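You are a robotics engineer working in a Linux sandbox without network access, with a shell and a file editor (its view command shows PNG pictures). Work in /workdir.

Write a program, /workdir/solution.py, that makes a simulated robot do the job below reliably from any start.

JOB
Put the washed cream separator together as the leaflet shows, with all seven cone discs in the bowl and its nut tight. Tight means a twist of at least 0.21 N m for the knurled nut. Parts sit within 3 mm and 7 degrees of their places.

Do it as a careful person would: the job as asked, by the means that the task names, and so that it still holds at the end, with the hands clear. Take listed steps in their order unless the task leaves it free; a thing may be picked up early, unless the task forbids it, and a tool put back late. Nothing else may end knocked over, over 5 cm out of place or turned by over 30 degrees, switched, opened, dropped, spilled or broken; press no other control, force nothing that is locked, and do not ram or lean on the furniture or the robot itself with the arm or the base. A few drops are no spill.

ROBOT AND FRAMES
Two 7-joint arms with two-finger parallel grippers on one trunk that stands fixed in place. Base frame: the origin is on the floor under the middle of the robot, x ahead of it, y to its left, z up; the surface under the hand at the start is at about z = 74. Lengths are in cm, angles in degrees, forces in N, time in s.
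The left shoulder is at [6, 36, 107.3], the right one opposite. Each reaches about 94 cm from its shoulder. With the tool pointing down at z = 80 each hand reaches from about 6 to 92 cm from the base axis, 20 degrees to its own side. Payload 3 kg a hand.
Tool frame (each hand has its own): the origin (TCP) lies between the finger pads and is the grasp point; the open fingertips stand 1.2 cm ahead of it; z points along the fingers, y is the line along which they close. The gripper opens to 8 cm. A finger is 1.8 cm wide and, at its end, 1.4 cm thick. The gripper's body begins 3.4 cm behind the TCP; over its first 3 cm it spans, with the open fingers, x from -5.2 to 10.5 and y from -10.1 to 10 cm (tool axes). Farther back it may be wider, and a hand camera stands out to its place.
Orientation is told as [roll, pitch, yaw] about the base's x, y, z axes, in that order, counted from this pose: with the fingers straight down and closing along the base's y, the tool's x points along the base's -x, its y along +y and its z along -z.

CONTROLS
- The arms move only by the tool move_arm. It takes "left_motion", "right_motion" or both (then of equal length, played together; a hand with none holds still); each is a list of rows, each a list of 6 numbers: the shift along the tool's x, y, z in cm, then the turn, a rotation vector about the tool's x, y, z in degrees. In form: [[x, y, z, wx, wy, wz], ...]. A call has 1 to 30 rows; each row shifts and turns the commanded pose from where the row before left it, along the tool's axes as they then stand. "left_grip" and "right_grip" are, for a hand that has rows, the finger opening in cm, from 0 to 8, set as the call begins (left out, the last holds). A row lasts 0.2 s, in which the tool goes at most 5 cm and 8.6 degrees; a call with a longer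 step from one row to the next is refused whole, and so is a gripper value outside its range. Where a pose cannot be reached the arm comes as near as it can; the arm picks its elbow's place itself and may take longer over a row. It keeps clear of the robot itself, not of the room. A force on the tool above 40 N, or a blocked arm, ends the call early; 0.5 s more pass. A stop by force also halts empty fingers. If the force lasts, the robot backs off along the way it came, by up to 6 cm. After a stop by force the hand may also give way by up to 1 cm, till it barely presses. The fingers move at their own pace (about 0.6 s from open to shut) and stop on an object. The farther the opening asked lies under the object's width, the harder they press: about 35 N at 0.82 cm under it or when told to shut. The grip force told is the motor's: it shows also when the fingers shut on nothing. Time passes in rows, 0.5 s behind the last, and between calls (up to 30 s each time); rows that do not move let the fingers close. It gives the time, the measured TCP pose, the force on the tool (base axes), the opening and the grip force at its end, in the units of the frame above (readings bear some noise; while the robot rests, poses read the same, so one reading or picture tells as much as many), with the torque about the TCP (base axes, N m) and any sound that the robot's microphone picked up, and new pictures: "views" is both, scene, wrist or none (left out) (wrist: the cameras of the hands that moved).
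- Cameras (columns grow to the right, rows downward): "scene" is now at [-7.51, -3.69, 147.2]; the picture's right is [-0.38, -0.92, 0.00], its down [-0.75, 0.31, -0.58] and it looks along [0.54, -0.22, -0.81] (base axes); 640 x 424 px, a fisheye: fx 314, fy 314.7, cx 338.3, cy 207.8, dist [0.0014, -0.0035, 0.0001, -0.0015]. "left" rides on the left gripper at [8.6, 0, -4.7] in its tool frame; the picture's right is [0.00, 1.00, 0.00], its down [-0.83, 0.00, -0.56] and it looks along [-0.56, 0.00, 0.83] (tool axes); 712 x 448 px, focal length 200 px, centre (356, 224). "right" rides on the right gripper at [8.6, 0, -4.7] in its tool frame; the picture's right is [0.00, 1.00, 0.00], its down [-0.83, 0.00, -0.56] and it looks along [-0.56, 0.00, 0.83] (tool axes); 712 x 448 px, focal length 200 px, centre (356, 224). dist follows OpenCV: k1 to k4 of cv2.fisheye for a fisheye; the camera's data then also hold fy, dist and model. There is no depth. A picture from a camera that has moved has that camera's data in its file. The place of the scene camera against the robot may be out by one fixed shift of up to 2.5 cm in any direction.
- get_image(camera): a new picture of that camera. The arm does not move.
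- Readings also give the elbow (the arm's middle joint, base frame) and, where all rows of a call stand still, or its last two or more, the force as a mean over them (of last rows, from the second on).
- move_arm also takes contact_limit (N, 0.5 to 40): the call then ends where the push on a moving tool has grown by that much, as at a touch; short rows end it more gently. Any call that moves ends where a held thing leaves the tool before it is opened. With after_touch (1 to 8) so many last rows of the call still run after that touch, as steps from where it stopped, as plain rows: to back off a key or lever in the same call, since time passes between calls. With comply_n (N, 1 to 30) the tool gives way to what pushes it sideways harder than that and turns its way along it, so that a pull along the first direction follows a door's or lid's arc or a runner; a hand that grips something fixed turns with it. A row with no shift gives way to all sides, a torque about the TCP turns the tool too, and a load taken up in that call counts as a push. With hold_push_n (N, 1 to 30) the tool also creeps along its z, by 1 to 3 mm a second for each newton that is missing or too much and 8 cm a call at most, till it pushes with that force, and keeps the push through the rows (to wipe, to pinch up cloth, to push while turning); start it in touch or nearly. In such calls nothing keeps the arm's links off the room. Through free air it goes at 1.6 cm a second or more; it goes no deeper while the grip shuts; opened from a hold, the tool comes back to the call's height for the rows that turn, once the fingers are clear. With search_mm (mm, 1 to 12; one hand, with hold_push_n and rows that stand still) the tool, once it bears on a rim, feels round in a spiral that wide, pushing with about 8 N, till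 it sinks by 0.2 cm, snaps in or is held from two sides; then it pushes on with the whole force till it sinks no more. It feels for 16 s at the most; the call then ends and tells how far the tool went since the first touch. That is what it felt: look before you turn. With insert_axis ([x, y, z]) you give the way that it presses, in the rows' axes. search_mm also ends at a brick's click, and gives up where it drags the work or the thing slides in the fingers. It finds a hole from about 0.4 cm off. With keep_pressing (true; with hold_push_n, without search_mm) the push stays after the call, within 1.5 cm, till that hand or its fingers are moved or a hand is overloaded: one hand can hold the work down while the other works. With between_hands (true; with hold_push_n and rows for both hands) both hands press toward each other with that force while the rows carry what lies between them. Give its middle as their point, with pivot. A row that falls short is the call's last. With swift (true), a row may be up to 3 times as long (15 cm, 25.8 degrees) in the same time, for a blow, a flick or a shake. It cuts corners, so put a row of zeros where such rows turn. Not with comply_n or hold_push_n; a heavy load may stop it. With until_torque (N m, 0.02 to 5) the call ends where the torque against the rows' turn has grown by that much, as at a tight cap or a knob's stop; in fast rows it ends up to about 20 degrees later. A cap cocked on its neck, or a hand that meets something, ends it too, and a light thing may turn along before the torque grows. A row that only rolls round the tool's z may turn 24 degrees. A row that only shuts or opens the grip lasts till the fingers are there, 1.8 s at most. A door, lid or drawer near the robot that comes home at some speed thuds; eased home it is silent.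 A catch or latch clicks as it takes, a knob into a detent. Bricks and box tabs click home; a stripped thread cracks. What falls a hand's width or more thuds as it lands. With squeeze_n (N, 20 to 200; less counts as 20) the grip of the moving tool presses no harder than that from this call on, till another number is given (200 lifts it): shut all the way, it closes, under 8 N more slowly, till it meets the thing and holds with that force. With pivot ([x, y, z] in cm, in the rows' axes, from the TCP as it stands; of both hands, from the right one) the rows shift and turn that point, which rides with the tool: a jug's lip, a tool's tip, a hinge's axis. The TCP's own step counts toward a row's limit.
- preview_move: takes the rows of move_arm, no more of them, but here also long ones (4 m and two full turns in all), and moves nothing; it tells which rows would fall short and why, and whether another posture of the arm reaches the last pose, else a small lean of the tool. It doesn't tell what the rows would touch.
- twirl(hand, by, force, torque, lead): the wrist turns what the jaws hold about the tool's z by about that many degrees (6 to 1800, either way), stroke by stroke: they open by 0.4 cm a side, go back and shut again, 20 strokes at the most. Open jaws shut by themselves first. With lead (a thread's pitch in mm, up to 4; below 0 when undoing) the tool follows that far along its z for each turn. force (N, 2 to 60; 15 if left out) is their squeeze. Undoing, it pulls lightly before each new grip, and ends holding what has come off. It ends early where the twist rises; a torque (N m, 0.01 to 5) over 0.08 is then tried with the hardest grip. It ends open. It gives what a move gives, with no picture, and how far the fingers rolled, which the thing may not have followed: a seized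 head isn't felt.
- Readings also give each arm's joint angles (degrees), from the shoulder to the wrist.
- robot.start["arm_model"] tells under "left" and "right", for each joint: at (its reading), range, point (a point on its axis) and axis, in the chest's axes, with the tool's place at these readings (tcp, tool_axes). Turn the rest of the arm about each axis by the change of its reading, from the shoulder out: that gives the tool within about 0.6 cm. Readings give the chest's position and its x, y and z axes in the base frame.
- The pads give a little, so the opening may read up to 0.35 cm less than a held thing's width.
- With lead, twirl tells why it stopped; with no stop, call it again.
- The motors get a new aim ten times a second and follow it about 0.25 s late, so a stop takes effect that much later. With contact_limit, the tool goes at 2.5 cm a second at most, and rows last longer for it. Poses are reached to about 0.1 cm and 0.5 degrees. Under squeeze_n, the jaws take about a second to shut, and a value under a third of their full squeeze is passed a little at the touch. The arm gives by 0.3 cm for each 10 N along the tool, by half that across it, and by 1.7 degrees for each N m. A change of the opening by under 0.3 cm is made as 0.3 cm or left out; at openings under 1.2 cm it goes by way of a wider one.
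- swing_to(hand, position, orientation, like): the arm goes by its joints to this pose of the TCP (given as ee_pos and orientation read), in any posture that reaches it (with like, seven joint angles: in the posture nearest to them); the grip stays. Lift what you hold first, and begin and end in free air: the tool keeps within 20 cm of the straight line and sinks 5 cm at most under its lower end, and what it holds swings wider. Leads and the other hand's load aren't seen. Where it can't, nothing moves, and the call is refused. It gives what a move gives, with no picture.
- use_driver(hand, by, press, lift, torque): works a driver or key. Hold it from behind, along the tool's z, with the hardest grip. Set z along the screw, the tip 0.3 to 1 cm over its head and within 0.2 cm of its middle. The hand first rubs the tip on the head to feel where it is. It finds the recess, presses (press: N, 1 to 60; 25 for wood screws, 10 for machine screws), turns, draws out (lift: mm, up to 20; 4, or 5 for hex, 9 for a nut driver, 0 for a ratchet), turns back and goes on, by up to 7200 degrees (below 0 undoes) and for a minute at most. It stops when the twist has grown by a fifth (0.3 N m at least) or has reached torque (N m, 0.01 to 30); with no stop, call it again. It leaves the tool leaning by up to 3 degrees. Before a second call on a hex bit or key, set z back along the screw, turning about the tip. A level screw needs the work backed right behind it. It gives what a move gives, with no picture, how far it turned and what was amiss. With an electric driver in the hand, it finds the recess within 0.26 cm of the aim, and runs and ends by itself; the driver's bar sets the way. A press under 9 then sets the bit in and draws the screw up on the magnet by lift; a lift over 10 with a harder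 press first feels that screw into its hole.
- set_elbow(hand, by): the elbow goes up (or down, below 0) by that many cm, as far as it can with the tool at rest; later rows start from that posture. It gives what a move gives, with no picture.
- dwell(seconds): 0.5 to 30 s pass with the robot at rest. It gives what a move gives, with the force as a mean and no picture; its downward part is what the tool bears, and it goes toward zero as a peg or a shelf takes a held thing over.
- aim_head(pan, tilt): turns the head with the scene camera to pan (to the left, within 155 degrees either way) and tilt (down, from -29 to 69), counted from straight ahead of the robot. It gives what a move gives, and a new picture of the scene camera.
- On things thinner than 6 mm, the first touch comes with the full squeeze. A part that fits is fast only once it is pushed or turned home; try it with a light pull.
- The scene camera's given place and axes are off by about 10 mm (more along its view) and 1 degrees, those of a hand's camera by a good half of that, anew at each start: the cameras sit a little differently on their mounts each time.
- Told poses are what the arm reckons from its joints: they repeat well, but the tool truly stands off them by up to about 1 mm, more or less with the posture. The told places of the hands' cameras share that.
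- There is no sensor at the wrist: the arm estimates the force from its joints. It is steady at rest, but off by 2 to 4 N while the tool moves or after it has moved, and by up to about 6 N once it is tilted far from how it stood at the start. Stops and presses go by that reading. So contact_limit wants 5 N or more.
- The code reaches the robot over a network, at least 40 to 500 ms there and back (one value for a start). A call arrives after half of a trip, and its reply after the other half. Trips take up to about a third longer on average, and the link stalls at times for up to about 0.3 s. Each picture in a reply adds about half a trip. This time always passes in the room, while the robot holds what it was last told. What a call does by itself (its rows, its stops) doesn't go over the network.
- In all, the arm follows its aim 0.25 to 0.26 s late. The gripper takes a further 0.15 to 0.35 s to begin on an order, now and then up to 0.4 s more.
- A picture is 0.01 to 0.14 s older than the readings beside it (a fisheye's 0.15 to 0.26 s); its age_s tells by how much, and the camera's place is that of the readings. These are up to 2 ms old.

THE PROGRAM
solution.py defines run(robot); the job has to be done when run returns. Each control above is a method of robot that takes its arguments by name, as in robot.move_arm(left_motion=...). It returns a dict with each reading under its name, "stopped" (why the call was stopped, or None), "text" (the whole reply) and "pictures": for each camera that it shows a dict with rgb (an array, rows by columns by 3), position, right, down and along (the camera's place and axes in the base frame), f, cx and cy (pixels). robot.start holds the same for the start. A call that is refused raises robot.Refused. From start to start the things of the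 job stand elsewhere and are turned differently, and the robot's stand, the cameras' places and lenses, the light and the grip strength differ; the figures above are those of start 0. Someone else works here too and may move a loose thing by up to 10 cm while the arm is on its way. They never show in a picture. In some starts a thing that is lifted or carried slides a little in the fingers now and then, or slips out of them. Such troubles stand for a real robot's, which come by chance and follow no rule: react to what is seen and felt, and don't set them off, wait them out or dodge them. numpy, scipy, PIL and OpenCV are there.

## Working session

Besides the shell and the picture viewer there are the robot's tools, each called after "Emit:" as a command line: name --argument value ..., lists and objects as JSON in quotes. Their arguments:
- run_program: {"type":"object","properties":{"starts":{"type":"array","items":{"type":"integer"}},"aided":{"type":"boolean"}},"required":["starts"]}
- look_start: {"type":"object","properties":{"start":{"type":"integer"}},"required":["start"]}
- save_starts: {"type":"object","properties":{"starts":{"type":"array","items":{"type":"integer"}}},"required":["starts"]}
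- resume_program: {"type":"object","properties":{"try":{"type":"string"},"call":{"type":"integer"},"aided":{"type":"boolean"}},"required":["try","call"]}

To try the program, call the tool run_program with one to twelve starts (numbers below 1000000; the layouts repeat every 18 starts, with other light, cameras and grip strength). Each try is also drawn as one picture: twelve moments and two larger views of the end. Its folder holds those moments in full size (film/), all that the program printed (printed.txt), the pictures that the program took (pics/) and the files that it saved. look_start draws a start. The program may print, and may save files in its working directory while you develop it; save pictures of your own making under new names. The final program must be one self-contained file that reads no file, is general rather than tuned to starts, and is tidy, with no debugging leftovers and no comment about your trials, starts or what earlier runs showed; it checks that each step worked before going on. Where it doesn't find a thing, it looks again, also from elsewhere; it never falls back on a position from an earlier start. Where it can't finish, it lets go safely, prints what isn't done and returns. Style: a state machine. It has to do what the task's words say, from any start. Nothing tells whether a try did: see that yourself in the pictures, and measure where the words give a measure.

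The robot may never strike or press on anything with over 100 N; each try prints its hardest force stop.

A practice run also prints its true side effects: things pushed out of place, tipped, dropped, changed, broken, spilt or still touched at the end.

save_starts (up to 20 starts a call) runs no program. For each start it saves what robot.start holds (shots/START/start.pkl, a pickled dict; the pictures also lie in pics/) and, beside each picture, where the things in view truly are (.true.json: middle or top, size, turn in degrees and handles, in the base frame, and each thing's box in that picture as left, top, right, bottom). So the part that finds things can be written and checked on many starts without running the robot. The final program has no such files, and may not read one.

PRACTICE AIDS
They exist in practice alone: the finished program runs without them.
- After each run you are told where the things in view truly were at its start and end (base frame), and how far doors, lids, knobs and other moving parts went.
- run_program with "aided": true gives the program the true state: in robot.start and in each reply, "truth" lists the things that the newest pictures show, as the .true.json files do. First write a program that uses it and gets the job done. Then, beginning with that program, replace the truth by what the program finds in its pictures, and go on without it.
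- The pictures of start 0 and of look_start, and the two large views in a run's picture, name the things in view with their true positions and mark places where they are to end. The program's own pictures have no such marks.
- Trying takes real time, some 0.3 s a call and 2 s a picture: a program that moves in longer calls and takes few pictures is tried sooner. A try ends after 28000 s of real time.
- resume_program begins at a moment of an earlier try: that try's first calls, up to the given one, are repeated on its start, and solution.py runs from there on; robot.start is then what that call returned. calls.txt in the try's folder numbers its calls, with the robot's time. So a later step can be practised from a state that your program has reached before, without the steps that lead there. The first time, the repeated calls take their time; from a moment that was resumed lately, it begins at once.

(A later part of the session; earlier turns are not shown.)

```bash
cd /workdir && wc -l src/*.py && cat build.sh && cat src/d_scene.py
```

```text
  128 src/a_geometry.py
  181 src/b_shapes.py
  331 src/c_vision.py
  340 src/d_scene.py
  284 src/e_plan.py
  179 src/f_arms.py
  552 src/g_job.py
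 1995 total
#!/bin/bash
cd /workdir; cat src/[a-z]_*.py > solution.py; [ "$1" = final ] || cat dev/hook.py $2 >> solution.py; python3 -c "import solution"
# ---------------------------------------------------------------------------- the scene

SEEN = 0.3


def column(pose, half, radius, top, bore=-np.inf):
    """An obstacle that stands on the table: a rounded box or a tube, as one row of numbers."""
    return [*pose.p[:2], *pose.R[:2, 0], *half, radius, bore, top]


def columns_of(thing):
    """A few columns that cover a thing in its present pose; a casing's wall is a tube."""
    pose, shape = thing.pose, thing.shape
    radii, heights = np.vstack([shape.outline, np.mean(shape.sides, 1)]).T
    centres = pose(np.outer(heights, UP))
    tops = centres[:, 2] + radii * np.sin(np.radians(pose.tilt))
    wall = (thing.kind in CASINGS and pose.tilt < 3) & (radii > 4.5) & (heights > 1.5)
    bores = np.where(wall, radii - 0.32, -np.inf)
    kept = []
    for i in np.argsort(-tops - radii):
        if not any(tops[j] > tops[i] - 0.2 and bores[j] <= bores[i] + 0.4
                   and radii[j] + 0.2 > radii[i] + length(centres[i, :2] - centres[j, :2])
                   for j in kept):
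            kept.append(i)
    columns = [column(Pose(centres[i]), (0, 0), radii[i], tops[i], bores[i]) for i in kept]
    if thing.kind in SPOUT_YAW:
        for point in pose(lattice([5.9, 7.1, 8.3, 9.5], [0], [3.5])):
            columns.append(column(Pose(point), (0, 0), 1.1, point[2]))
    if thing.kind == "drive":
        columns += [column(pose, (6.2, 6.6), 0, TABLE + 0.8),
                    column(pose @ Pose([-5.2, 0, 0]), (0.8, 3.2), 0, TABLE + 3.4)]
    return columns


def clearance(balls, columns):
    """Distance from each ball (x, y, z, radius) to the nearest of the columns."""
    nearest = np.full(balls.shape[:-1], 50.0, np.float32)
    px, py, pz, size = np.moveaxis(balls.astype(np.float32), -1, 0)
    for x, y, cos, sin, half_x, half_y, radius, bore, top in np.array(columns, np.float32):
        a = abs((px - x) * cos + (py - y) * sin) - half_x
        b = abs((py - y) * cos - (px - x) * sin) - half_y
        aside = outside(a, b)
        nearest = np.minimum(nearest, outside(np.maximum(aside - radius, bore - aside), pz - top))
    return nearest - size


def outside(a, b):
    """Signed distance to a corner, given the signed distances to its two faces."""
    return np.where((a > 0) & (b > 0), np.sqrt(a * a + b * b), np.maximum(a, b))


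def best_pose(views, kind, poses, shifts=NO_SHIFT, scenery=()):
    """The pose and shift under which the views show the kind best."""
    scores = np.array([likeness(views, SHAPES[kind], pose, shifts, scenery, 150) for pose in poses])
    i, j = np.unravel_index(scores.argmax(), scores.shape)
    return poses[i].shifted(shifts[j])


def nearest_views(views, point, count=5):
    seeing = [view for view in views if view.sees(point + lattice([-2, 2], [-2, 2], [2])).any()]
    return sorted(seeing, key=lambda view: length(view.pose.p - point))[:count]


def fitted(views, thing, reaches, scenery):
    """The thing, fitted to the edges in the views and scored."""
    adjust(views, [thing], reaches, scenery)
    thing.score = likeness(views, thing.shape, thing.pose, scenery=scenery)[0]
    return thing


def refit(views, thing, reach, scenery):
    """The thing as the views show it, within a reach of where it was believed to be."""
    pose = thing.pose
    for half, step in ((reach, 0.15), (0.15, 0.05)):
        shifts = lattice(span(half, step), span(half, step), [0])
        pose = best_pose(views, thing.kind, [pose], shifts, scenery)
    if thing.kind == "base" or pose.tilt > 3:
        return fitted(views, Thing(thing.kind, pose, (1, 1, 0.3, 4, 4, 5)), (3, 2, 2, 1.5), scenery)
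    return fitted(views, Thing(thing.kind, pose), (2, 1.5, 1.5), scenery)


def refit_held(views, thing, tool, scenery):
    """A thing in the fingers, where it may have slid or swung between the pads."""
    swung = [tool @ Pose(R=turn([0, pitch, 0])) @ tool.inverse() @ thing.pose
             for pitch in span(24, 3)]
    down = lattice([0], [0], np.arange(-1.6, -0.2, 0.08))
    anywhere = lattice(span(1.2, 0.12), span(0.1, 0.1), span(1.2, 0.12)) @ tool.R.T
    best = None
    for poses, shifts, margin in (([thing.pose], NO_SHIFT, 0), ([thing.pose], down, 0.05),
                                  (swung, NO_SHIFT, 0.05), (swung, anywhere, 0.12)):
        pose = best_pose(views, thing.kind, poses, shifts, scenery)
        found = fitted(views, Thing(thing.kind, pose, (0.1, 0.1, 0.04, 1, 2, 1), tool),
                       (4, 3, 2, 1.5), scenery)
        if not best or found.score > max(SEEN, best.score + margin):
            best = found
    return best


def refit_seated(views, thing, scenery):
    """A thing on the stack, where it may have stuck above its seat."""
    play = 0.3 if thing.kind == "float" else 0.03
    shifts = lattice(span(3 * play, 0.2), span(3 * play, 0.2), np.arange(-0.6, 4, 0.08))
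    pose = best_pose(views, thing.kind, [thing.pose], shifts, scenery)
    if thing.kind in SPOUT_YAW:
        pose = best_yaw(views, Thing(thing.kind, pose), span(60, 2)).pose
    return fitted(views, Thing(thing.kind, pose, (play, play, 0.3, 3, 3, 3)), (3, 2, 1.5, 1.5),
                  scenery)


def fit_anyhow(views, kind, middle, scenery):
    """A thing of a kind that lies near a point in any attitude."""
    shape = SHAPES[kind]
    half = 0.9 + 0.15 * max(2 * shape.radius, shape.height)
    coarse, fine = (lattice(*[span(reach, reach / count)] * 3)
                    for reach, count in ((half, 5), (half / 5, 2)))
    hits = []
    for R in tilted(range(0, 91 if kind in REVERSIBLE else 181, 15)):
        pose = Pose(middle - R[:, 2] * shape.height / 2, R)
        pose = pose.shifted(max(0, TABLE - shape.lowest(pose)) * UP)
        shifts = coarse[shape.lowest(pose) + coarse[:, 2] > TABLE - 0.5]
        scores = likeness(views, shape, pose, shifts, scenery, 70)
        hits.append((scores.max(), pose.shifted(shifts[scores.argmax()])))
    found = []
    for _, pose in sorted(hits, key=lambda hit: -hit[0])[:8] + hits[:1]:
        for reaches in ((6, 4, 4, 3, 2), (3, 2, 1.5)):
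            pose = best_pose(views, kind, [pose], fine, scenery)
            frame = Pose(pose(shape.height / 2 * UP))
            thing = fitted(views, Thing(kind, pose, (1, 1, 1, 9, 9, 9), frame), reaches, scenery)
            if kind in SPOUT_YAW:
                thing = best_yaw(views, thing, span(180, 4))
            pose = thing.pose
        found.append(thing)
    return max(found, key=lambda thing: thing.score)


def best_yaw(views, thing, yaws):
    """The thing, turned about its axis so that its straight edges match the views."""
    shape, near = thing.shape, nearest_views(views, thing.pose.p)
    poses = [thing.pose @ Pose(R=spin(yaw)) for yaw in yaws]
    pose = max(poses, key=lambda pose: likeness(near, shape, pose, detail=2000)[0])
    return fitted(near, Thing(thing.kind, pose), (3, 2, 1.5), ())


def spout_turn(views, spout, scenery):
    """How far a spout's channel is seen turned from the spout's pose; NaN if it isn't seen."""
    yaws = span(120, 1.5)
    scores = [likeness(views, CHANNELS[spout.kind], spout.pose @ Pose(R=spin(yaw)),
                       scenery=scenery)[0] for yaw in yaws]
    return yaws[np.argmax(scores)] if max(scores) > SEEN else np.nan


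class Scene:
    """Where everything stands: the drive, the loose parts, the stack and the furniture."""

    def __init__(self):
        self.drive = self.holder = None
        self.loose, self.stack = [], []
        self.boards, self.pegs, self.furniture = [], [], []

    @property
    def things(self):
        return [self.drive] + self.stack + self.loose

    def others(self, thing):
        return [other for other in self.things if other is not thing]

    def columns(self, things):
        fixed = self.boards + self.pegs + self.furniture
        return fixed + [row for thing in things for row in columns_of(thing)]

    def seat(self, step):
        """Where the part of a step belongs: on its carrier, as near the axis as the play allows."""
        kind, height = STEPS[step]
        drive = self.drive.pose
        carriers = [drive] + [thing.pose for thing in self.stack if thing.kind in CASINGS]
        aside = (carriers[-1].p - drive.p) * [1, 1, 0]
        play = 0 if kind == "stopper" else min(0.09, length(aside))
        return Pose(drive.p + aside - play * unit(aside) + height * UP,
                    spin(drive.yaw + SPOUT_YAW.get(kind, 0)))

    def at_step(self, step, without):
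        """The scene as it will be when a later step begins."""
        future = copy.copy(self)
        future.stack = [Thing(STEPS[i][0], self.seat(i)) for i in range(step)]
        left = [kind for kind, _ in STEPS[step:]]
        future.loose = [t for t in self.loose if t.kind in left and t is not without]
        return future

    def on_stack(self, pose):
        return length((pose.p - self.drive.pose.p)[:2]) < 5 and pose.p[2] > TABLE + 4

    def on_table(self, points, margin):
        local = self.drive.pose.local(points)
        return (abs(local[..., :2] - [11.7, 0]) < np.array([35.5, 66.3]) - margin).all(-1)

    def table_area(self):
        corners = self.drive.pose(lattice([-24, 40], [-66, 66], [0]))
        return list(zip(corners.min(0), corners.max(0) - 1))[:2]

    def missing(self):
        """The kinds of the parts that have not been found."""
        wanted = [kind for kind, _ in STEPS]
        for thing in self.loose + self.stack:
            wanted.remove(thing.kind)
        return wanted

    def find_drive(self, views):
        """Find the drive in either camera's views; tells whether it is there."""
        for own in by_camera(views):
            for found in search(own, "drive", [Pose(TABLE * UP)], ((30, 90), (-54, 42)))[:1]:
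                if found.score > (self.drive.score if self.drive else 0.35):
                    self.drive = best_yaw(own, found, span(42, 3))
                    self.find_furniture(own)
        return bool(self.drive)

    def find_parts(self, views):
        """Find the parts on the draining boards, and from them the boards; then the rest."""
        self.loose = []
        self.take_matches(views, RACK_HEIGHT.items())
        if not set(self.missing()) & set(RACK_HEIGHT):
            self.place_boards()
            kinds = self.missing()
            self.take_matches(views, [(kind, 0) for kind in kinds]
                              + [(kind, BOARD) for kind in kinds if SHAPES[kind].radius < 4])
        return not self.missing()

    def take_matches(self, views, rests):
        """Search for kinds at their heights; where two claim one place, the better match wins."""
        matches = [thing for kind, height in rests
                   for thing in search(views, kind, [Pose((TABLE + height) * UP)],
                                       self.table_area(), 10 if kind == "disc" else 4)
                   if height != BOARD or self.over_board(thing.pose.p)]
        for thing in sorted(matches, key=lambda thing: -thing.score):
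            if thing.score > 0.2 and thing.kind in self.missing() and self.has_room_for(thing):
                spout = thing.kind in SPOUT_YAW
                self.loose.append(best_yaw(views, thing, span(180, 3)) if spout else thing)

    def over_board(self, point):
        return clearance(np.array([[*point[:2], TABLE, 0]]), self.boards)[0] < 0.5

    def has_room_for(self, thing):
        return all(length((thing.middle - other.middle)[:2])
                   > 0.7 * (thing.shape.radius + other.shape.radius) for other in self.things)

    def knows(self, thing):
        """Whether a match is only a second sight of a known thing."""
        reach = 0.22 if self.on_stack(thing.pose) else 1.0
        return any(length(thing.middle - other.middle) < reach for other in self.things
                   if other.shape.colour == thing.shape.colour)

    def vanished(self, view, things):
        """Those of the things that the view ought to show clearly, and doesn't."""
        shifts = lattice(span(0.45, 0.15), span(0.45, 0.15), [0])
        return [thing for thing in things if length(thing.pose.p - view.pose.p) < 35
                and view.sees(view.edges(thing.shape, thing.pose)[0], self.others(thing)).mean() > 0.7
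                and likeness([view], thing.shape, thing.pose, shifts, self.others(thing)).max() < 0.2]

    def sightings(self, views, kind, area):
        """Points at which a lost part may be: by its outline at rest, then by its colour."""
        shape = SHAPES[kind]
        rests = [Pose((TABLE + height - shape.lowest(Pose(R=R))) * UP, R) for height in (0, BOARD)
                 for R in tilted((0, *FALLEN_TILTS.get(kind, ())))]
        rests += [Pose((TABLE + RACK_HEIGHT[kind]) * UP)] if kind in RACK_HEIGHT else []
        matches = [thing for thing in search(views, kind, rests, area, 14)
                   if thing.score > 0.2 and self.has_room_for(thing)
                   and clearance(np.append(thing.middle, 0), self.furniture) > 0]
        yield from (thing.middle for thing in matches[:2])
        yield from self.strays(views, kind)

    def strays(self, views, kind):
        """Middles of the patches of a kind's colour that no known thing accounts for."""
        shape, drive = SHAPES[kind], self.drive.pose
        points = drive(np.vstack([
            lattice(np.arange(-24, 40, 0.6), span(66, 0.6), np.arange(0.4, 6.5, 0.7)),
            lattice(span(7, 0.6), span(7, 0.6), np.arange(6.7, 26, 0.7))]))
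        votes, vetoes = np.zeros((2, len(points)))
        for view in views:
            colour, seen = view.read(view.tint(shape.colour, True), points, NO_SHIFT)
            votes += seen[0] & (colour[0] > 0.6)
        points = points[votes > 1]
        points = points[clearance(np.insert(points, 3, 0, axis=1), self.furniture) > 0.5]
        votes, vetoes = np.zeros((2, len(points)))
        for view in views:
            colour, seen = view.read(view.tint(shape.colour, True), points, NO_SHIFT)
            seen = seen[0] & (length(points - view.pose.p) < 55)
            known = view.read(view.cover(self.things), points, NO_SHIFT)[0][0] > 0
            votes += (seen & ~known) * ramp(colour[0], 0.4, 1)
            vetoes += seen & ~known & (colour[0] < 0.3)
        points = points[(votes > 1.5) & (votes > 5 * vetoes)]
        size, middles = np.hypot(shape.radius, shape.height / 2), []
        points = points[thin_out(points, 4000)]
        while len(points) > 5 and len(middles) < 2:
            middle = points[cKDTree(points).query_ball_point(points, size, return_length=True).argmax()]
            for _ in range(3):
                middle = points[length(points - middle) < 1.6 * size].mean(0)
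            middles.append(middle)
            points = points[length(points - middle) > 1.6 * size]
        return middles

    def calibrate(self, views):
        """Fit the cameras' mounts and the places of all things to one another."""
        mounts = [own[0].mount for own in by_camera(views)]
        for drifts in ([], [view.drift for view in views]):
            offsets = mounts + drifts + [thing.offset for thing in self.things]
            adjust(views, self.things, (3, 2, 1.5, 1.5), offsets=offsets)
            self.loose = [refit(nearest_views(views, thing.pose.p), thing, 0.5, self.others(thing))
                          for thing in self.loose]

    def register(self, view):
        """Correct a view for the arm's small errors, by the drive and what stands on it."""
        marks = [self.drive] + [t for t in self.stack if t.kind not in ("ring", "disc", "float")]
        view.drift = Offset([0.05, 0.05, 0.015, 0.03, 0.03, 0.03])
        scenery = [thing for thing in self.things if thing not in marks]
        adjust([view], marks, (2.5, 2, 1.5), scenery, [view.drift])

    def place_boards(self):
        pegs = np.array([thing.pose.p for thing in self.loose if thing.kind in ("disc", "neck")])
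        centre, size, yaw = cv2.minAreaRect(pegs[:, :2].astype(np.float32))
        ring, stopper = (next(thing.pose.p for thing in self.loose if thing.kind == kind)
                         for kind in ("ring", "stopper"))
        self.holder = Pose(stopper)
        large = Pose([*centre, 0], spin(yaw))
        small = Pose(ring + 1.2 * unit(ring - stopper), spin(bearing(ring - stopper) + 90))
        self.boards = [column(large, np.array(size) / 2 + 3.7, 0, TABLE + BOARD),
                       column(small, (3.8, 10.6), 0, TABLE + BOARD)]
        self.pegs = [column(Pose(peg), (0, 0), 0.8, TABLE + 4.5) for peg in pegs]
        self.pegs += [column(Pose(stopper), (0, 0), 1.4, TABLE + 2.7),
                      column(small @ Pose([0, -6.4, 0]), (0, 0), 0.7, TABLE + 2.3)]

    def find_furniture(self, views):
        """Place the leaflet and the two walls beside the table."""
        poses = [self.drive.pose @ Pose([26, 0, 0], spin(yaw)) for yaw in span(24, 1.5)]
        pose = best_pose(views, "leaflet", poses, lattice(span(14, 0.35), span(24, 8), [0]))
        pose = best_pose(views, "leaflet", [pose], lattice([0], span(20, 0.3), [0]) @ pose.R.T)
        self.furniture = [column(pose @ Pose([(x + 17) / 2, 0, 0]), ((17 - x) / 2, 21.1), 0,
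                                 TABLE + 3.1 + x * 1.73) for x in np.arange(0, 15, 1.5)]
        self.furniture += [column(self.drive.pose @ Pose([0, 77, 0]), (80, 10), 0, WALL_TOP),
                           column(self.drive.pose @ Pose([58, 0, 0]), (10, 80), 0, WALL_TOP)]
```

```bash
cd /workdir && cat src/g_job.py
```

```text
# ---------------------------------------------------------------------------- the job

NAMES = {"base": "bowl base", "ring": "rubber ring", "disc": "cone disc", "neck": "necked disc",
         "hood": "bowl hood", "nut": "knurled nut", "milk": "milk spout", "cream": "cream spout",
         "chamber": "float chamber", "float": "float", "vat": "milk vat", "stopper": "stopper"}
# How far above its seat a part begins to go onto what carries it.
ENTRY = {"base": 1.5, "milk": 0.7, "cream": 0.7, "chamber": 0.7, "float": 0.4, "vat": 0.7,
         "stopper": 1.55}
NUT_THREAD, NUT_LEAD_MM, NUT_TORQUE = 0.85, 1.5, 0.21
# Level shifts, in the tool's axes, by which a part feels for its seat.
DABS = sorted(lattice(span(0.26, 0.13), span(0.14, 0.14), [0]), key=lambda shift: abs(shift).sum())
SHAKE = [[x, 0, z, 0, 0, 0] for x, z in ((0, 0), (0, 0), (0.3, -0.6), (-0.6, 0), (0.3, 0.6))]
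MOST_ATTEMPTS = 12


class GiveUp(Exception):
    """The job can't go on."""


def is_seated(thing, seat):
    """Whether a thing is seen at a seat, well within what the job allows."""
    miss = thing.pose.p - seat.p
    turned = abs(wrap(thing.pose.yaw - seat.yaw)) if thing.kind in SPOUT_YAW else 0
    return (thing.score > SEEN and abs(miss[2]) < 0.25 and max(thing.pose.tilt, turned) < 4.5
            and length(miss[:2]) < (0.22 if thing.kind == "float" else 0.4))


class Job:
    """The state machine: each state is a method that returns the next one."""

    def __init__(self, robot):
        self.scene = Scene()
        self.arms = Arms(robot, self.scene)
        self.hand = HANDS[0]
        self.part = self.plan = self.hold = None
        self.holding = self.nut_tight = False
        self.tried, self.set_aside = [], []

    @property
    def step(self):
        return len(self.scene.stack)

    @property
    def seat(self):
        return self.scene.seat(self.step)

    @property
    def tool(self):
        return self.arms.tool(self.hand)

    def run(self):
        state = self.survey
        try:
            while state:
                state = state()
        except (GiveUp, self.arms.robot.Refused) as reason:
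            self.give_up(reason)

    # ------------------------------------------------------------------ finding everything

    def survey(self):
        """State: look over the table, calibrate the cameras by the drive and find everything."""
        arms, scene = self.arms, self.scene
        views = [arms.view(hand, arms.reading) for hand in HANDS]
        for tour in TOURS:
            views += arms.look_over_table(*tour)
            if not scene.drive and scene.find_drive(views):
                views += self.look_round_drive(views)
            if scene.drive and scene.find_parts(views):
                for _ in range(2):
                    scene.calibrate(views)
                scene.find_furniture(views)
                return self.choose
        raise GiveUp("not found: " + ", ".join(NAMES[kind] for kind in scene.missing()))

    def look_round_drive(self, views):
        """Views of the drive from all sides, which tell how the cameras sit on the hands."""
        arms, scene, close = self.arms, self.scene, []
        for hand in HANDS:
            for yaw in np.array([50, -30, -110, -190]) * SIDE[hand]:
                close += arms.look_at(hand, scene.drive.pose(5 * UP), [23], yaw)
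        for own in by_camera(views + close):
            scene.drive = Thing("drive", find_mount(own, scene.drive))
            adjust(own, [scene.drive], (4, 3, 2), offsets=[own[0].mount, scene.drive.offset])
        scene.calibrate(views + close)
        return close

    # ------------------------------------------------------------------ taking a part

    def choose(self):
        """State: choose the part to move next, and how."""
        if self.step == len(STEPS):
            return self.finish
        for self.part, self.plan in self.options():
            if self.reachable(self.plan):
                self.count_attempt(self.plan.hand, self.plan.pick)
                return self.approach
        raise GiveUp(f"there is no way to take the {NAMES[STEPS[self.step][0]]}")

    def count_attempt(self, hand, pose):
        self.hand = hand
        self.tried.append(pose)
        if len(self.tried) > MOST_ATTEMPTS:
            raise GiveUp(f"the {NAMES[self.part.kind]} would not go into its place")

    def options(self):
        """Parts with their plans: first those that the growing stack would shut in."""
        scene = self.scene
        for step in range(self.step + 1, len(STEPS)):
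            for part in self.loose_parts(step):
                beside = length(part.pose.p - scene.drive.pose.p) < 24
                if beside and part.kind not in (*RACK_HEIGHT, *self.set_aside):
                    self.set_aside.append(part.kind)
                    planner = Planner(scene, part)
                    if planner.cost_at_step(step, part.pose) > AWKWARD:
                        yield from ((part, plan) for plan in planner.detours(step)[:6])
        parts = self.loose_parts(self.step)
        parts = [part for part in parts if scene.on_stack(part.pose)] or parts
        direct = [(part, plan) for part in parts
                  for plan in Planner(scene, part).transfers(self.seat)]
        direct.sort(key=lambda option: self.cost_of(option[1]))
        yield from (option for option in direct[:8] if self.cost_of(option[1]) < 1.5 * AWKWARD)
        for part in parts:
            plans = sorted(Planner(scene, part).detours(self.step), key=self.cost_of)
            yield from ((part, plan) for plan in plans)
        yield from direct
        for part in parts:
            yield from ((part, plan) for plan in Planner(scene, part).turnovers())

    def cost_of(self, plan):
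        """A plan's cost: less for the hand at work, more for a grip that has been tried."""
        tries = sum(plan.pick.is_near(pose, 1.5, 6) for pose in self.tried)
        return plan.cost - 2 * (plan.hand == self.hand) + 5 * tries

    def loose_parts(self, step):
        return [part for part in self.scene.loose if part.kind == STEPS[step][0]]

    def reachable(self, plan):
        arms, hand = self.arms, plan.hand
        arms.park(OTHER[hand])
        path = arms.route(hand, arms.tool(hand), plan.pick.shifted(8 * UP)) + [plan.pick] * 2
        path += arms.route(hand, plan.pick, plan.place, self.part)
        return arms.reaches(hand, path)

    def approach(self):
        """State: go over the part and see whether it and its neighbours still lie there."""
        arms, scene, plan = self.arms, self.scene, self.plan
        if not arms.travel(self.hand, plan.pick.shifted(8 * UP), grip=plan.grip.before):
            return self.choose
        views = [arms.view(self.hand)]
        if self.part.kind == "base" or self.part.pose.tilt > 3:
            arms.feel(self.hand, plan.pick.shifted(5 * UP) @ Pose([0, 1.5, 0]))
            views.append(arms.view(self.hand))
        found = refit(views, self.part, 0.9, scene.others(self.part))
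        if found.score < SEEN:
            return self.find
        self.replace_part(found)
        gone = scene.vanished(views[0], scene.loose)
        if gone and len(self.tried) < MOST_ATTEMPTS / 3:
            self.part = gone[0]
            return self.find
        return self.grasp

    def replace_part(self, part):
        self.scene.loose[self.scene.loose.index(self.part)] = part
        self.part = part

    def grasp(self):
        """State: go down round the part and grip it; beside a flat one, down to the table."""
        arms, hand, grip, part = self.arms, self.hand, self.plan.grip, self.part
        pick = part.pose @ self.plan.hold
        back = unit(UP - pick.R[2, 1] * pick.R[:, 1])
        ground = TABLE + BOARD * self.scene.over_board(pick.p)
        blocked = max(0, ground - lowest_tip(pick, grip.before))
        arms.feel(hand, pick.shifted((3 + blocked) * back))
        if blocked:
            arms.feel(hand, pick.shifted((0.4 + blocked) * back))
            short = arms.feel(hand, pick.shifted((blocked - 0.4) * back), 5, step=0.1) - 0.4
        else:
            short = arms.feel(hand, pick)
            if short > 0.25:
                short = arms.feel(hand, pick)
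        if short < 0.45:
            squeeze = 25 if part.kind in ("disc", "neck") else 200
            arms.fingers(hand, 2.6 if grip.style == "inside" else 0, squeeze_n=squeeze)
            self.hold = part.pose.inverse() @ self.tool
            self.holding = self.feels_part()
            if self.holding:
                return self.carry
            arms.fingers(hand, grip.before)
        arms.rise(hand, 8)
        return self.choose if len(self.tried) < 2 else self.find

    def feels_part(self):
        """Whether the opening fits the part; a thin wall feels much like nothing at all."""
        return abs(self.arms.opening(self.hand) - self.plan.grip.width) < 0.4

    # ------------------------------------------------------------------ putting it in place

    def goal(self):
        """Where the part in hand has to end, turned as it hangs now unless it is a spout."""
        goal = self.plan.goal
        if self.part.kind in SPOUT_YAW:
            return goal
        return goal @ Pose(R=spin((goal.inverse() @ self.plan.place @ self.hold.inverse()).yaw))

    def held_pose(self):
        return self.tool @ self.hold.inverse()

    def foot(self):
        return self.held_pose().p[2]

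    def carry(self):
        """State: bring the part over its place and measure how it sits in the fingers."""
        top = self.plan.goal.p[2] + (2 if self.part.kind == "stopper" else 1)
        if self.scene.on_stack(self.plan.goal):
            top = max([TABLE + 7.5] + [t.pose.p[2] + t.shape.height for t in self.scene.stack])
        for _ in range(3):
            over = self.goal().at_height(top + 1.5) @ self.hold
            arrived = self.arms.travel(self.hand, over, self.part)
            if not self.measure_hold():
                return self.lost
            if arrived:
                return self.lower
        return self.put_down

    def measure_hold(self):
        """Measure the part in the fingers, against the stack; tells whether it is there."""
        arms, scene, tool = self.arms, self.scene, self.tool
        self.replace_part(Thing(self.part.kind, self.held_pose()))
        view = arms.view(self.hand)
        if scene.on_stack(self.part.pose):
            scene.register(view)
        held = refit_held([view], self.part, tool, scene.others(self.part))
        felt = self.feels_part() and arms.opening(self.hand) > 0.06
        if held.score > (SEEN / 2 if felt else SEEN) and self.feels_part():
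            self.hold = held.pose.inverse() @ tool
            self.replace_part(held)
            return True
        return felt

    def lower(self):
        """State: lower the part into its place, by touch; measure again if it won't go in."""
        arms, hand, kind = self.arms, self.hand, self.part.kind
        if not self.scene.on_stack(self.plan.goal):
            arms.go(hand, self.goal().at_height(self.foot()) @ self.hold, step=1)
            if kind != "stopper" or not self.dab(DABS, 0.6):
                arms.feel(hand, self.goal().shifted(-0.4 * UP) @ self.hold, step=0.3)
            if self.plan.goal.tilt > 50:
                self.tip_over()
            return self.release
        for _ in range(3):
            done = self.set_on() if kind in ENTRY else self.thread_on()
            if done or not self.feels_part():
                return self.release
            arms.rise(hand, 1.5)
            if not self.measure_hold():
                return self.lost
        return self.put_down

    def tip_over(self):
        """Press the part's edge on the table and swing it over that edge, between the pads."""
        tool, pose = self.tool, self.held_pose()
        edge = pose(-self.part.shape.radius * unit(pose.R[2] * [1, 1, 0]))
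        axis = -np.sign(tool.R[:, 1] @ lean(pose.R[:, 2])) * tool.R[:, 1]
        ahead, path = self.plan.grip.depth * UP, []
        for angle in np.linspace(0, pose.tilt - 42, 25):
            pinch = edge + turn(angle * axis) @ (tool(ahead) - edge) - 0.18 * UP
            path.append(Pose(pinch, turn(-angle / 3 * axis) @ tool.R) @ Pose(-ahead))
        self.arms.follow(self.hand, path, contact_limit=22)

    def thread_on(self):
        """Lower a part of the bowl over the post, as far as the hand can follow it."""
        arms, hand, kind = self.arms, self.hand, self.part.kind
        arms.feel(hand, self.goal().at_height(POST_TOP + 0.6) @ self.hold)
        end = release_pose(kind, self.goal().shifted(-0.5 * UP), self.hold)
        arms.feel(hand, end @ self.hold, step=0.2 if kind == "nut" else 0.5)
        return self.foot() < max(self.seat.p[2], end.p[2]) + (0.2 if kind == "nut" else 0.3)

    def set_on(self):
        """Lower a part to just over its seat, measure it once more and press it home."""
        arms, hand, kind = self.arms, self.hand, self.part.kind
        if self.foot() > self.seat.p[2] + ENTRY[kind] + 2.5:
            arms.go(hand, self.goal().at_height(self.foot()) @ self.hold, step=1)
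            arms.feel(hand, self.goal().shifted((ENTRY[kind] + 1.2) * UP) @ self.hold)
            if not self.measure_hold():
                return False
        if kind == "stopper":
            return self.dab(DABS, 1.3) and self.push_stopper()
        if kind == "base":
            return self.dab(NO_SHIFT, 0.3) or self.turn_onto_spindle()
        return self.dab(DABS[:7], 0.25, forces=(6, 10))

    def dab(self, shifts, height, forces=(6,)):
        """Touch down at spots round the goal; tells whether the part sank to a height over it."""
        arms, hand = self.arms, self.hand
        for shift in shifts @ spin(yaw_of(self.tool)).T:
            aim = self.goal().shifted(shift)
            above = aim.shifted((ENTRY[self.part.kind] + 0.4) * UP)
            if self.foot() < above.p[2]:
                arms.rise(hand, above.p[2] - self.foot())
            arms.feel(hand, above @ self.hold)
            for force in forces:
                arms.feel(hand, aim.shifted(-0.4 * UP) @ self.hold, force, step=0.15)
                if self.foot() < aim.p[2] + height:
                    return True
        return False

    def push_stopper(self):
        """Push the stopper into the outlet; tells whether it has taken."""
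        self.arms.feel(self.hand, self.tool.shifted(-2.4 * UP), 31, step=0.1)
        return self.measure_hold() and self.foot() < self.seat.p[2] + 0.95

    def turn_onto_spindle(self):
        """Turn the bowl base under a light push until its square socket drops on."""
        arms, hand = self.arms, self.hand
        for change in [6] * 8 + [-6] * 16:
            tool, axis = self.tool, Pose(self.held_pose().p)
            path = [axis @ Pose(R=spin(change * share)) @ axis.inverse() @ tool
                    for share in (1 / 3, 2 / 3, 1, 1)]
            arms.follow(hand, path, hold_push_n=6, insert_axis=(-tool.R[2]).tolist())
            if self.foot() < self.seat.p[2] + 0.8:
                arms.feel(hand, self.tool.shifted(-1.2 * UP), 9, step=0.2)
                break
        return self.foot() < self.seat.p[2] + 0.3

    def let_go(self):
        """Work the fingers until their opening shows them free, and lift the hand clear."""
        arms, hand, grip = self.arms, self.hand, self.plan.grip
        opening = grip.after
        if grip.style == "inside":
            opening = 3.2 if self.scene.on_stack(self.tool) and self.shed_ring() else 1.3
        for _ in range(3):
            if abs(arms.fingers(hand, opening) - opening) < 0.25 and not arms.reading["stopped"]:
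                break
        self.holding = False
        arms.rise(hand, 6, grip=opening)

    def shed_ring(self):
        """Shake the ring off beside the post, else go above the post; tells whether it is off."""
        for rows in ([STILL] * 3, SHAKE, SHAKE):
            self.arms.send(self.hand, rows, self.plan.grip.after)
            if self.arms.fingers(self.hand, 3.2) > 2.95:
                return True
        self.arms.go(self.hand, self.tool.at_height(POST_TOP + 1.6), step=1)
        return False

    def release(self):
        """State: open the fingers and lift the hand clear."""
        self.replace_part(Thing(self.part.kind, self.goal()))
        self.let_go()
        if self.scene.on_stack(self.plan.goal):
            return self.check
        return self.choose if self.plan.goal.tilt < 3 else self.find

    def views_of(self, thing):
        """Ever more views of a thing on the stack: from where the hand is, then from two sides."""
        arms, views = self.arms, []
        for yaw in (None, 20, -100):
            for view in ([arms.view(self.hand)] if yaw is None else
                         arms.look_at(self.hand, thing.middle, [19, 23], yaw * SIDE[self.hand])):
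                self.scene.register(view)
                views.append(view)
                yield views

    def look_at_seat(self, seat):
        """The part as it is seen at a seat; if in doubt, from other sides too."""
        expected = found = Thing(self.part.kind, seat)
        for views in self.views_of(expected):
            found = refit_seated(views, expected, self.scene.others(self.part))
            if is_seated(found, seat):
                break
        return found

    def check(self):
        """State: see whether the part sits in its place."""
        found = self.look_at_seat(self.seat)
        if not is_seated(found, self.seat):
            return self.find
        self.replace_part(found)
        return self.tighten if found.kind == "nut" else self.accept

    def accept(self):
        """State: count the part as one of the stack."""
        kind, seat = self.part.kind, self.seat
        if kind in CASINGS:
            seat = Pose(self.part.pose.at_height(seat.p[2]).p, seat.R)
        self.scene.loose.remove(self.part)
        self.scene.stack.append(Thing(kind, seat.shifted(-NUT_THREAD * (kind == "nut") * UP)))
        self.tried = []
        return self.inspect

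    def inspect(self):
        """State: see that the later parts haven't turned the spouts."""
        casings = [thing for thing in self.scene.stack if thing.kind in CASINGS]
        if len(casings) < 2:
            return self.choose
        for views in self.views_of(casings[-1]):
            turns = [spout_turn(views, casings[i], casings[i + 1:]) for i in range(2)]
            if all(abs(angle) < 5 for angle in turns):
                break
        for spout, angle in zip(casings, turns):
            if abs(angle) >= 5:
                self.part, seat = spout, spout.pose
                spout.pose = seat @ Pose(R=spin(angle))
                self.turn_spout(seat)
                spout.pose = seat
                return self.inspect
        return self.choose

    def turn_spout(self, seat):
        """Turn a spout of the stack back to its seat, by the end of its channel."""
        arms, start = self.arms, self.part.pose
        grip = GRIPS[self.part.kind][0]._replace(radius=9.7, depth=0.2)
        plans = Planner(self.scene, self.part, [grip]).transfers(seat)
        plan = next(filter(self.reachable, plans), None)
        if not plan:
            raise GiveUp(f"the {NAMES[self.part.kind]} is turned out of its place")
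        self.count_attempt(plan.hand, plan.pick)
        arms.travel(plan.hand, plan.pick @ Pose(-6 * UP), grip=plan.grip.before)
        if arms.feel(plan.hand, plan.pick) < 0.45:
            arms.fingers(plan.hand, plan.grip.width + 0.1)
            yaws = wrap(seat.yaw - start.yaw) * np.linspace(0, 1, 25)
            arms.follow(plan.hand, [start @ Pose(R=spin(yaw)) @ plan.hold for yaw in yaws],
                        contact_limit=8)
            arms.fingers(plan.hand, plan.grip.after)
        arms.go(plan.hand, self.tool @ Pose(-6 * UP), step=2)

    # ------------------------------------------------------------------ the nut

    def tighten(self):
        """State: screw the nut down until the wrist feels the torque, and see that it is down."""
        arms, home = self.arms, self.seat.shifted(-NUT_THREAD * UP)
        self.replace_part(Thing("nut", self.seat))
        for self.plan in Planner(self.scene, self.part).transfers(self.seat, [0]):
            if self.reachable(self.plan):
                break
        self.count_attempt(self.plan.hand, self.plan.pick)
        arms.travel(self.hand, self.plan.pick.shifted(3 * UP), grip=self.plan.grip.before)
        arms.feel(self.hand, self.plan.pick.shifted(2 * UP))
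        self.nut_tight = any(self.screw(home, rounds) for rounds in (3, 1))
        arms.rise(self.hand, 6)
        if not is_seated(self.look_at_seat(home), home):
            return self.find
        return self.accept if self.nut_tight or len(self.tried) > 2 else self.tighten

    def screw(self, home, rounds):
        """Run the nut down, then turn it with the hardest grip; tells whether it was felt tight."""
        arms, hand, tight = self.arms, self.hand, False
        while rounds and not tight:
            arms.feel(hand, Pose(home.p + 1.9 * UP, attitude(yaw_of(self.tool))))
            tight = arms.twirl(hand, by=850, force=35, torque=1.5 * NUT_TORQUE, lead=NUT_LEAD_MM)
            rounds -= 1
        for _ in range(4):
            arms.rise(hand, 2)
            arms.turn_to(hand, Pose(home.p + 3.5 * UP, self.plan.pick.R))
            arms.feel(hand, Pose(home.p + 1.5 * UP, self.plan.pick.R))
            if arms.try_twist(hand, 3 * NUT_TORQUE, self.plan.grip) > 1.1 * NUT_TORQUE or tight:
                return True
        return False

    # ------------------------------------------------------------------ when things go wrong

    def put_down(self):
        """State: choose a free spot for the part in hand, so as to take it afresh."""
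        arms, hand = self.arms, self.hand
        self.count_attempt(hand, self.plan.pick)
        for plan in Planner(self.scene, self.part).set_downs(self.plan, self.hold):
            if arms.reaches(hand, arms.route(hand, self.tool, plan.place, self.part)):
                self.plan = plan
                return self.carry
        raise GiveUp(f"there is no free spot for the {NAMES[self.part.kind]}")

    def lost(self):
        """State: the part has left the fingers."""
        self.let_go()
        return self.find

    def find(self):
        """State: look for a part that is not where it was believed to be."""
        arms, scene, kind = self.arms, self.scene, self.part.kind
        scene.loose.remove(self.part)
        spot = self.part.pose.at_height(TABLE + 2).p
        hints = [Thing(kind, self.seat).middle] if scene.on_stack(self.part.pose) else []
        nearby = arms.look_round((hints + [spot])[0], [30, 36])
        for tour in (None, *TOURS):
            views = nearby + (arms.look_over_table(*tour) if tour else [])
            area = scene.table_area() if tour else [(x - 18, x + 18) for x in spot[:2]]
            for middle in itertools.chain(hints, scene.sightings(views, kind, area)):
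                close = nearest_views(arms.look_round(middle, [20, 24, 30]) + views, middle, 3)
                self.part = fit_anyhow(close, kind, middle, scene.things)
                if len(close) > 1 and self.part.score > 1.25 * SEEN and not scene.knows(self.part):
                    scene.loose.append(self.part)
                    return self.judge
        raise GiveUp(f"the {NAMES[kind]} is not to be found")

    def judge(self):
        """State: decide what to do with a part that has been found again."""
        part = self.part
        if part.kind != STEPS[self.step][0]:
            return self.choose
        if is_seated(part, self.seat):
            return self.tighten if part.kind == "nut" else self.accept
        aside, above = length((part.pose.p - self.seat.p)[:2]), part.pose.p[2] - self.seat.p[2]
        if part.kind == "nut" and aside < 0.4 and above < 0:
            return self.tighten
        if part.kind in THREADED and aside < 2 and part.pose.tilt < 50:
            return self.press
        if part.kind == "stopper" and aside < 0.4 and part.pose.tilt < 12:
            return self.press
        return self.choose

    def press(self):
        """State: with shut fingers, press down a part that has stuck above its seat."""
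        arms, stopper = self.arms, self.part.kind == "stopper"
        for hand, pose in Planner(self.scene, self.part).presses():
            arms.park(OTHER[hand])
            if arms.reaches(hand, arms.route(hand, arms.tool(hand), pose)):
                self.count_attempt(hand, pose)
                depth = self.part.pose.p[2] - self.seat.p[2] + 1.3
                arms.travel(hand, pose.shifted(5 * UP), grip=0)
                arms.feel(hand, pose.shifted(0.7 * UP))
                arms.feel(hand, pose.shifted(-depth * UP), 32 if stopper else 8, step=0.15)
                arms.rise(hand, 8, grip=5)
                return self.check
        return self.choose

    # ------------------------------------------------------------------ the end

    def finish(self):
        """State: take both hands away."""
        for hand in (self.hand, OTHER[self.hand]):
            self.arms.park(hand)
        if self.step == len(STEPS):
            print("The separator is put together" + (" and its nut is tight." if self.nut_tight else
                                                     ", but its nut was not felt to be tight."))

    def give_up(self, reason):
        """Put back what is in the hand, take the hands away and tell what is left to do."""
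        with contextlib.suppress(self.arms.robot.Refused):
            if self.holding:
                self.arms.travel(self.hand, self.plan.pick.shifted(4 * UP), self.part)
                self.arms.feel(self.hand, self.tool.at_height(TABLE))
                self.let_go()
            if self.scene.drive:
                self.finish()
        left = ", ".join(NAMES[kind] for kind, _ in STEPS[self.step:])
        print(f"Stopped: {reason}. Not done: {left}.")


def run(robot):
    Job(robot).run()
```

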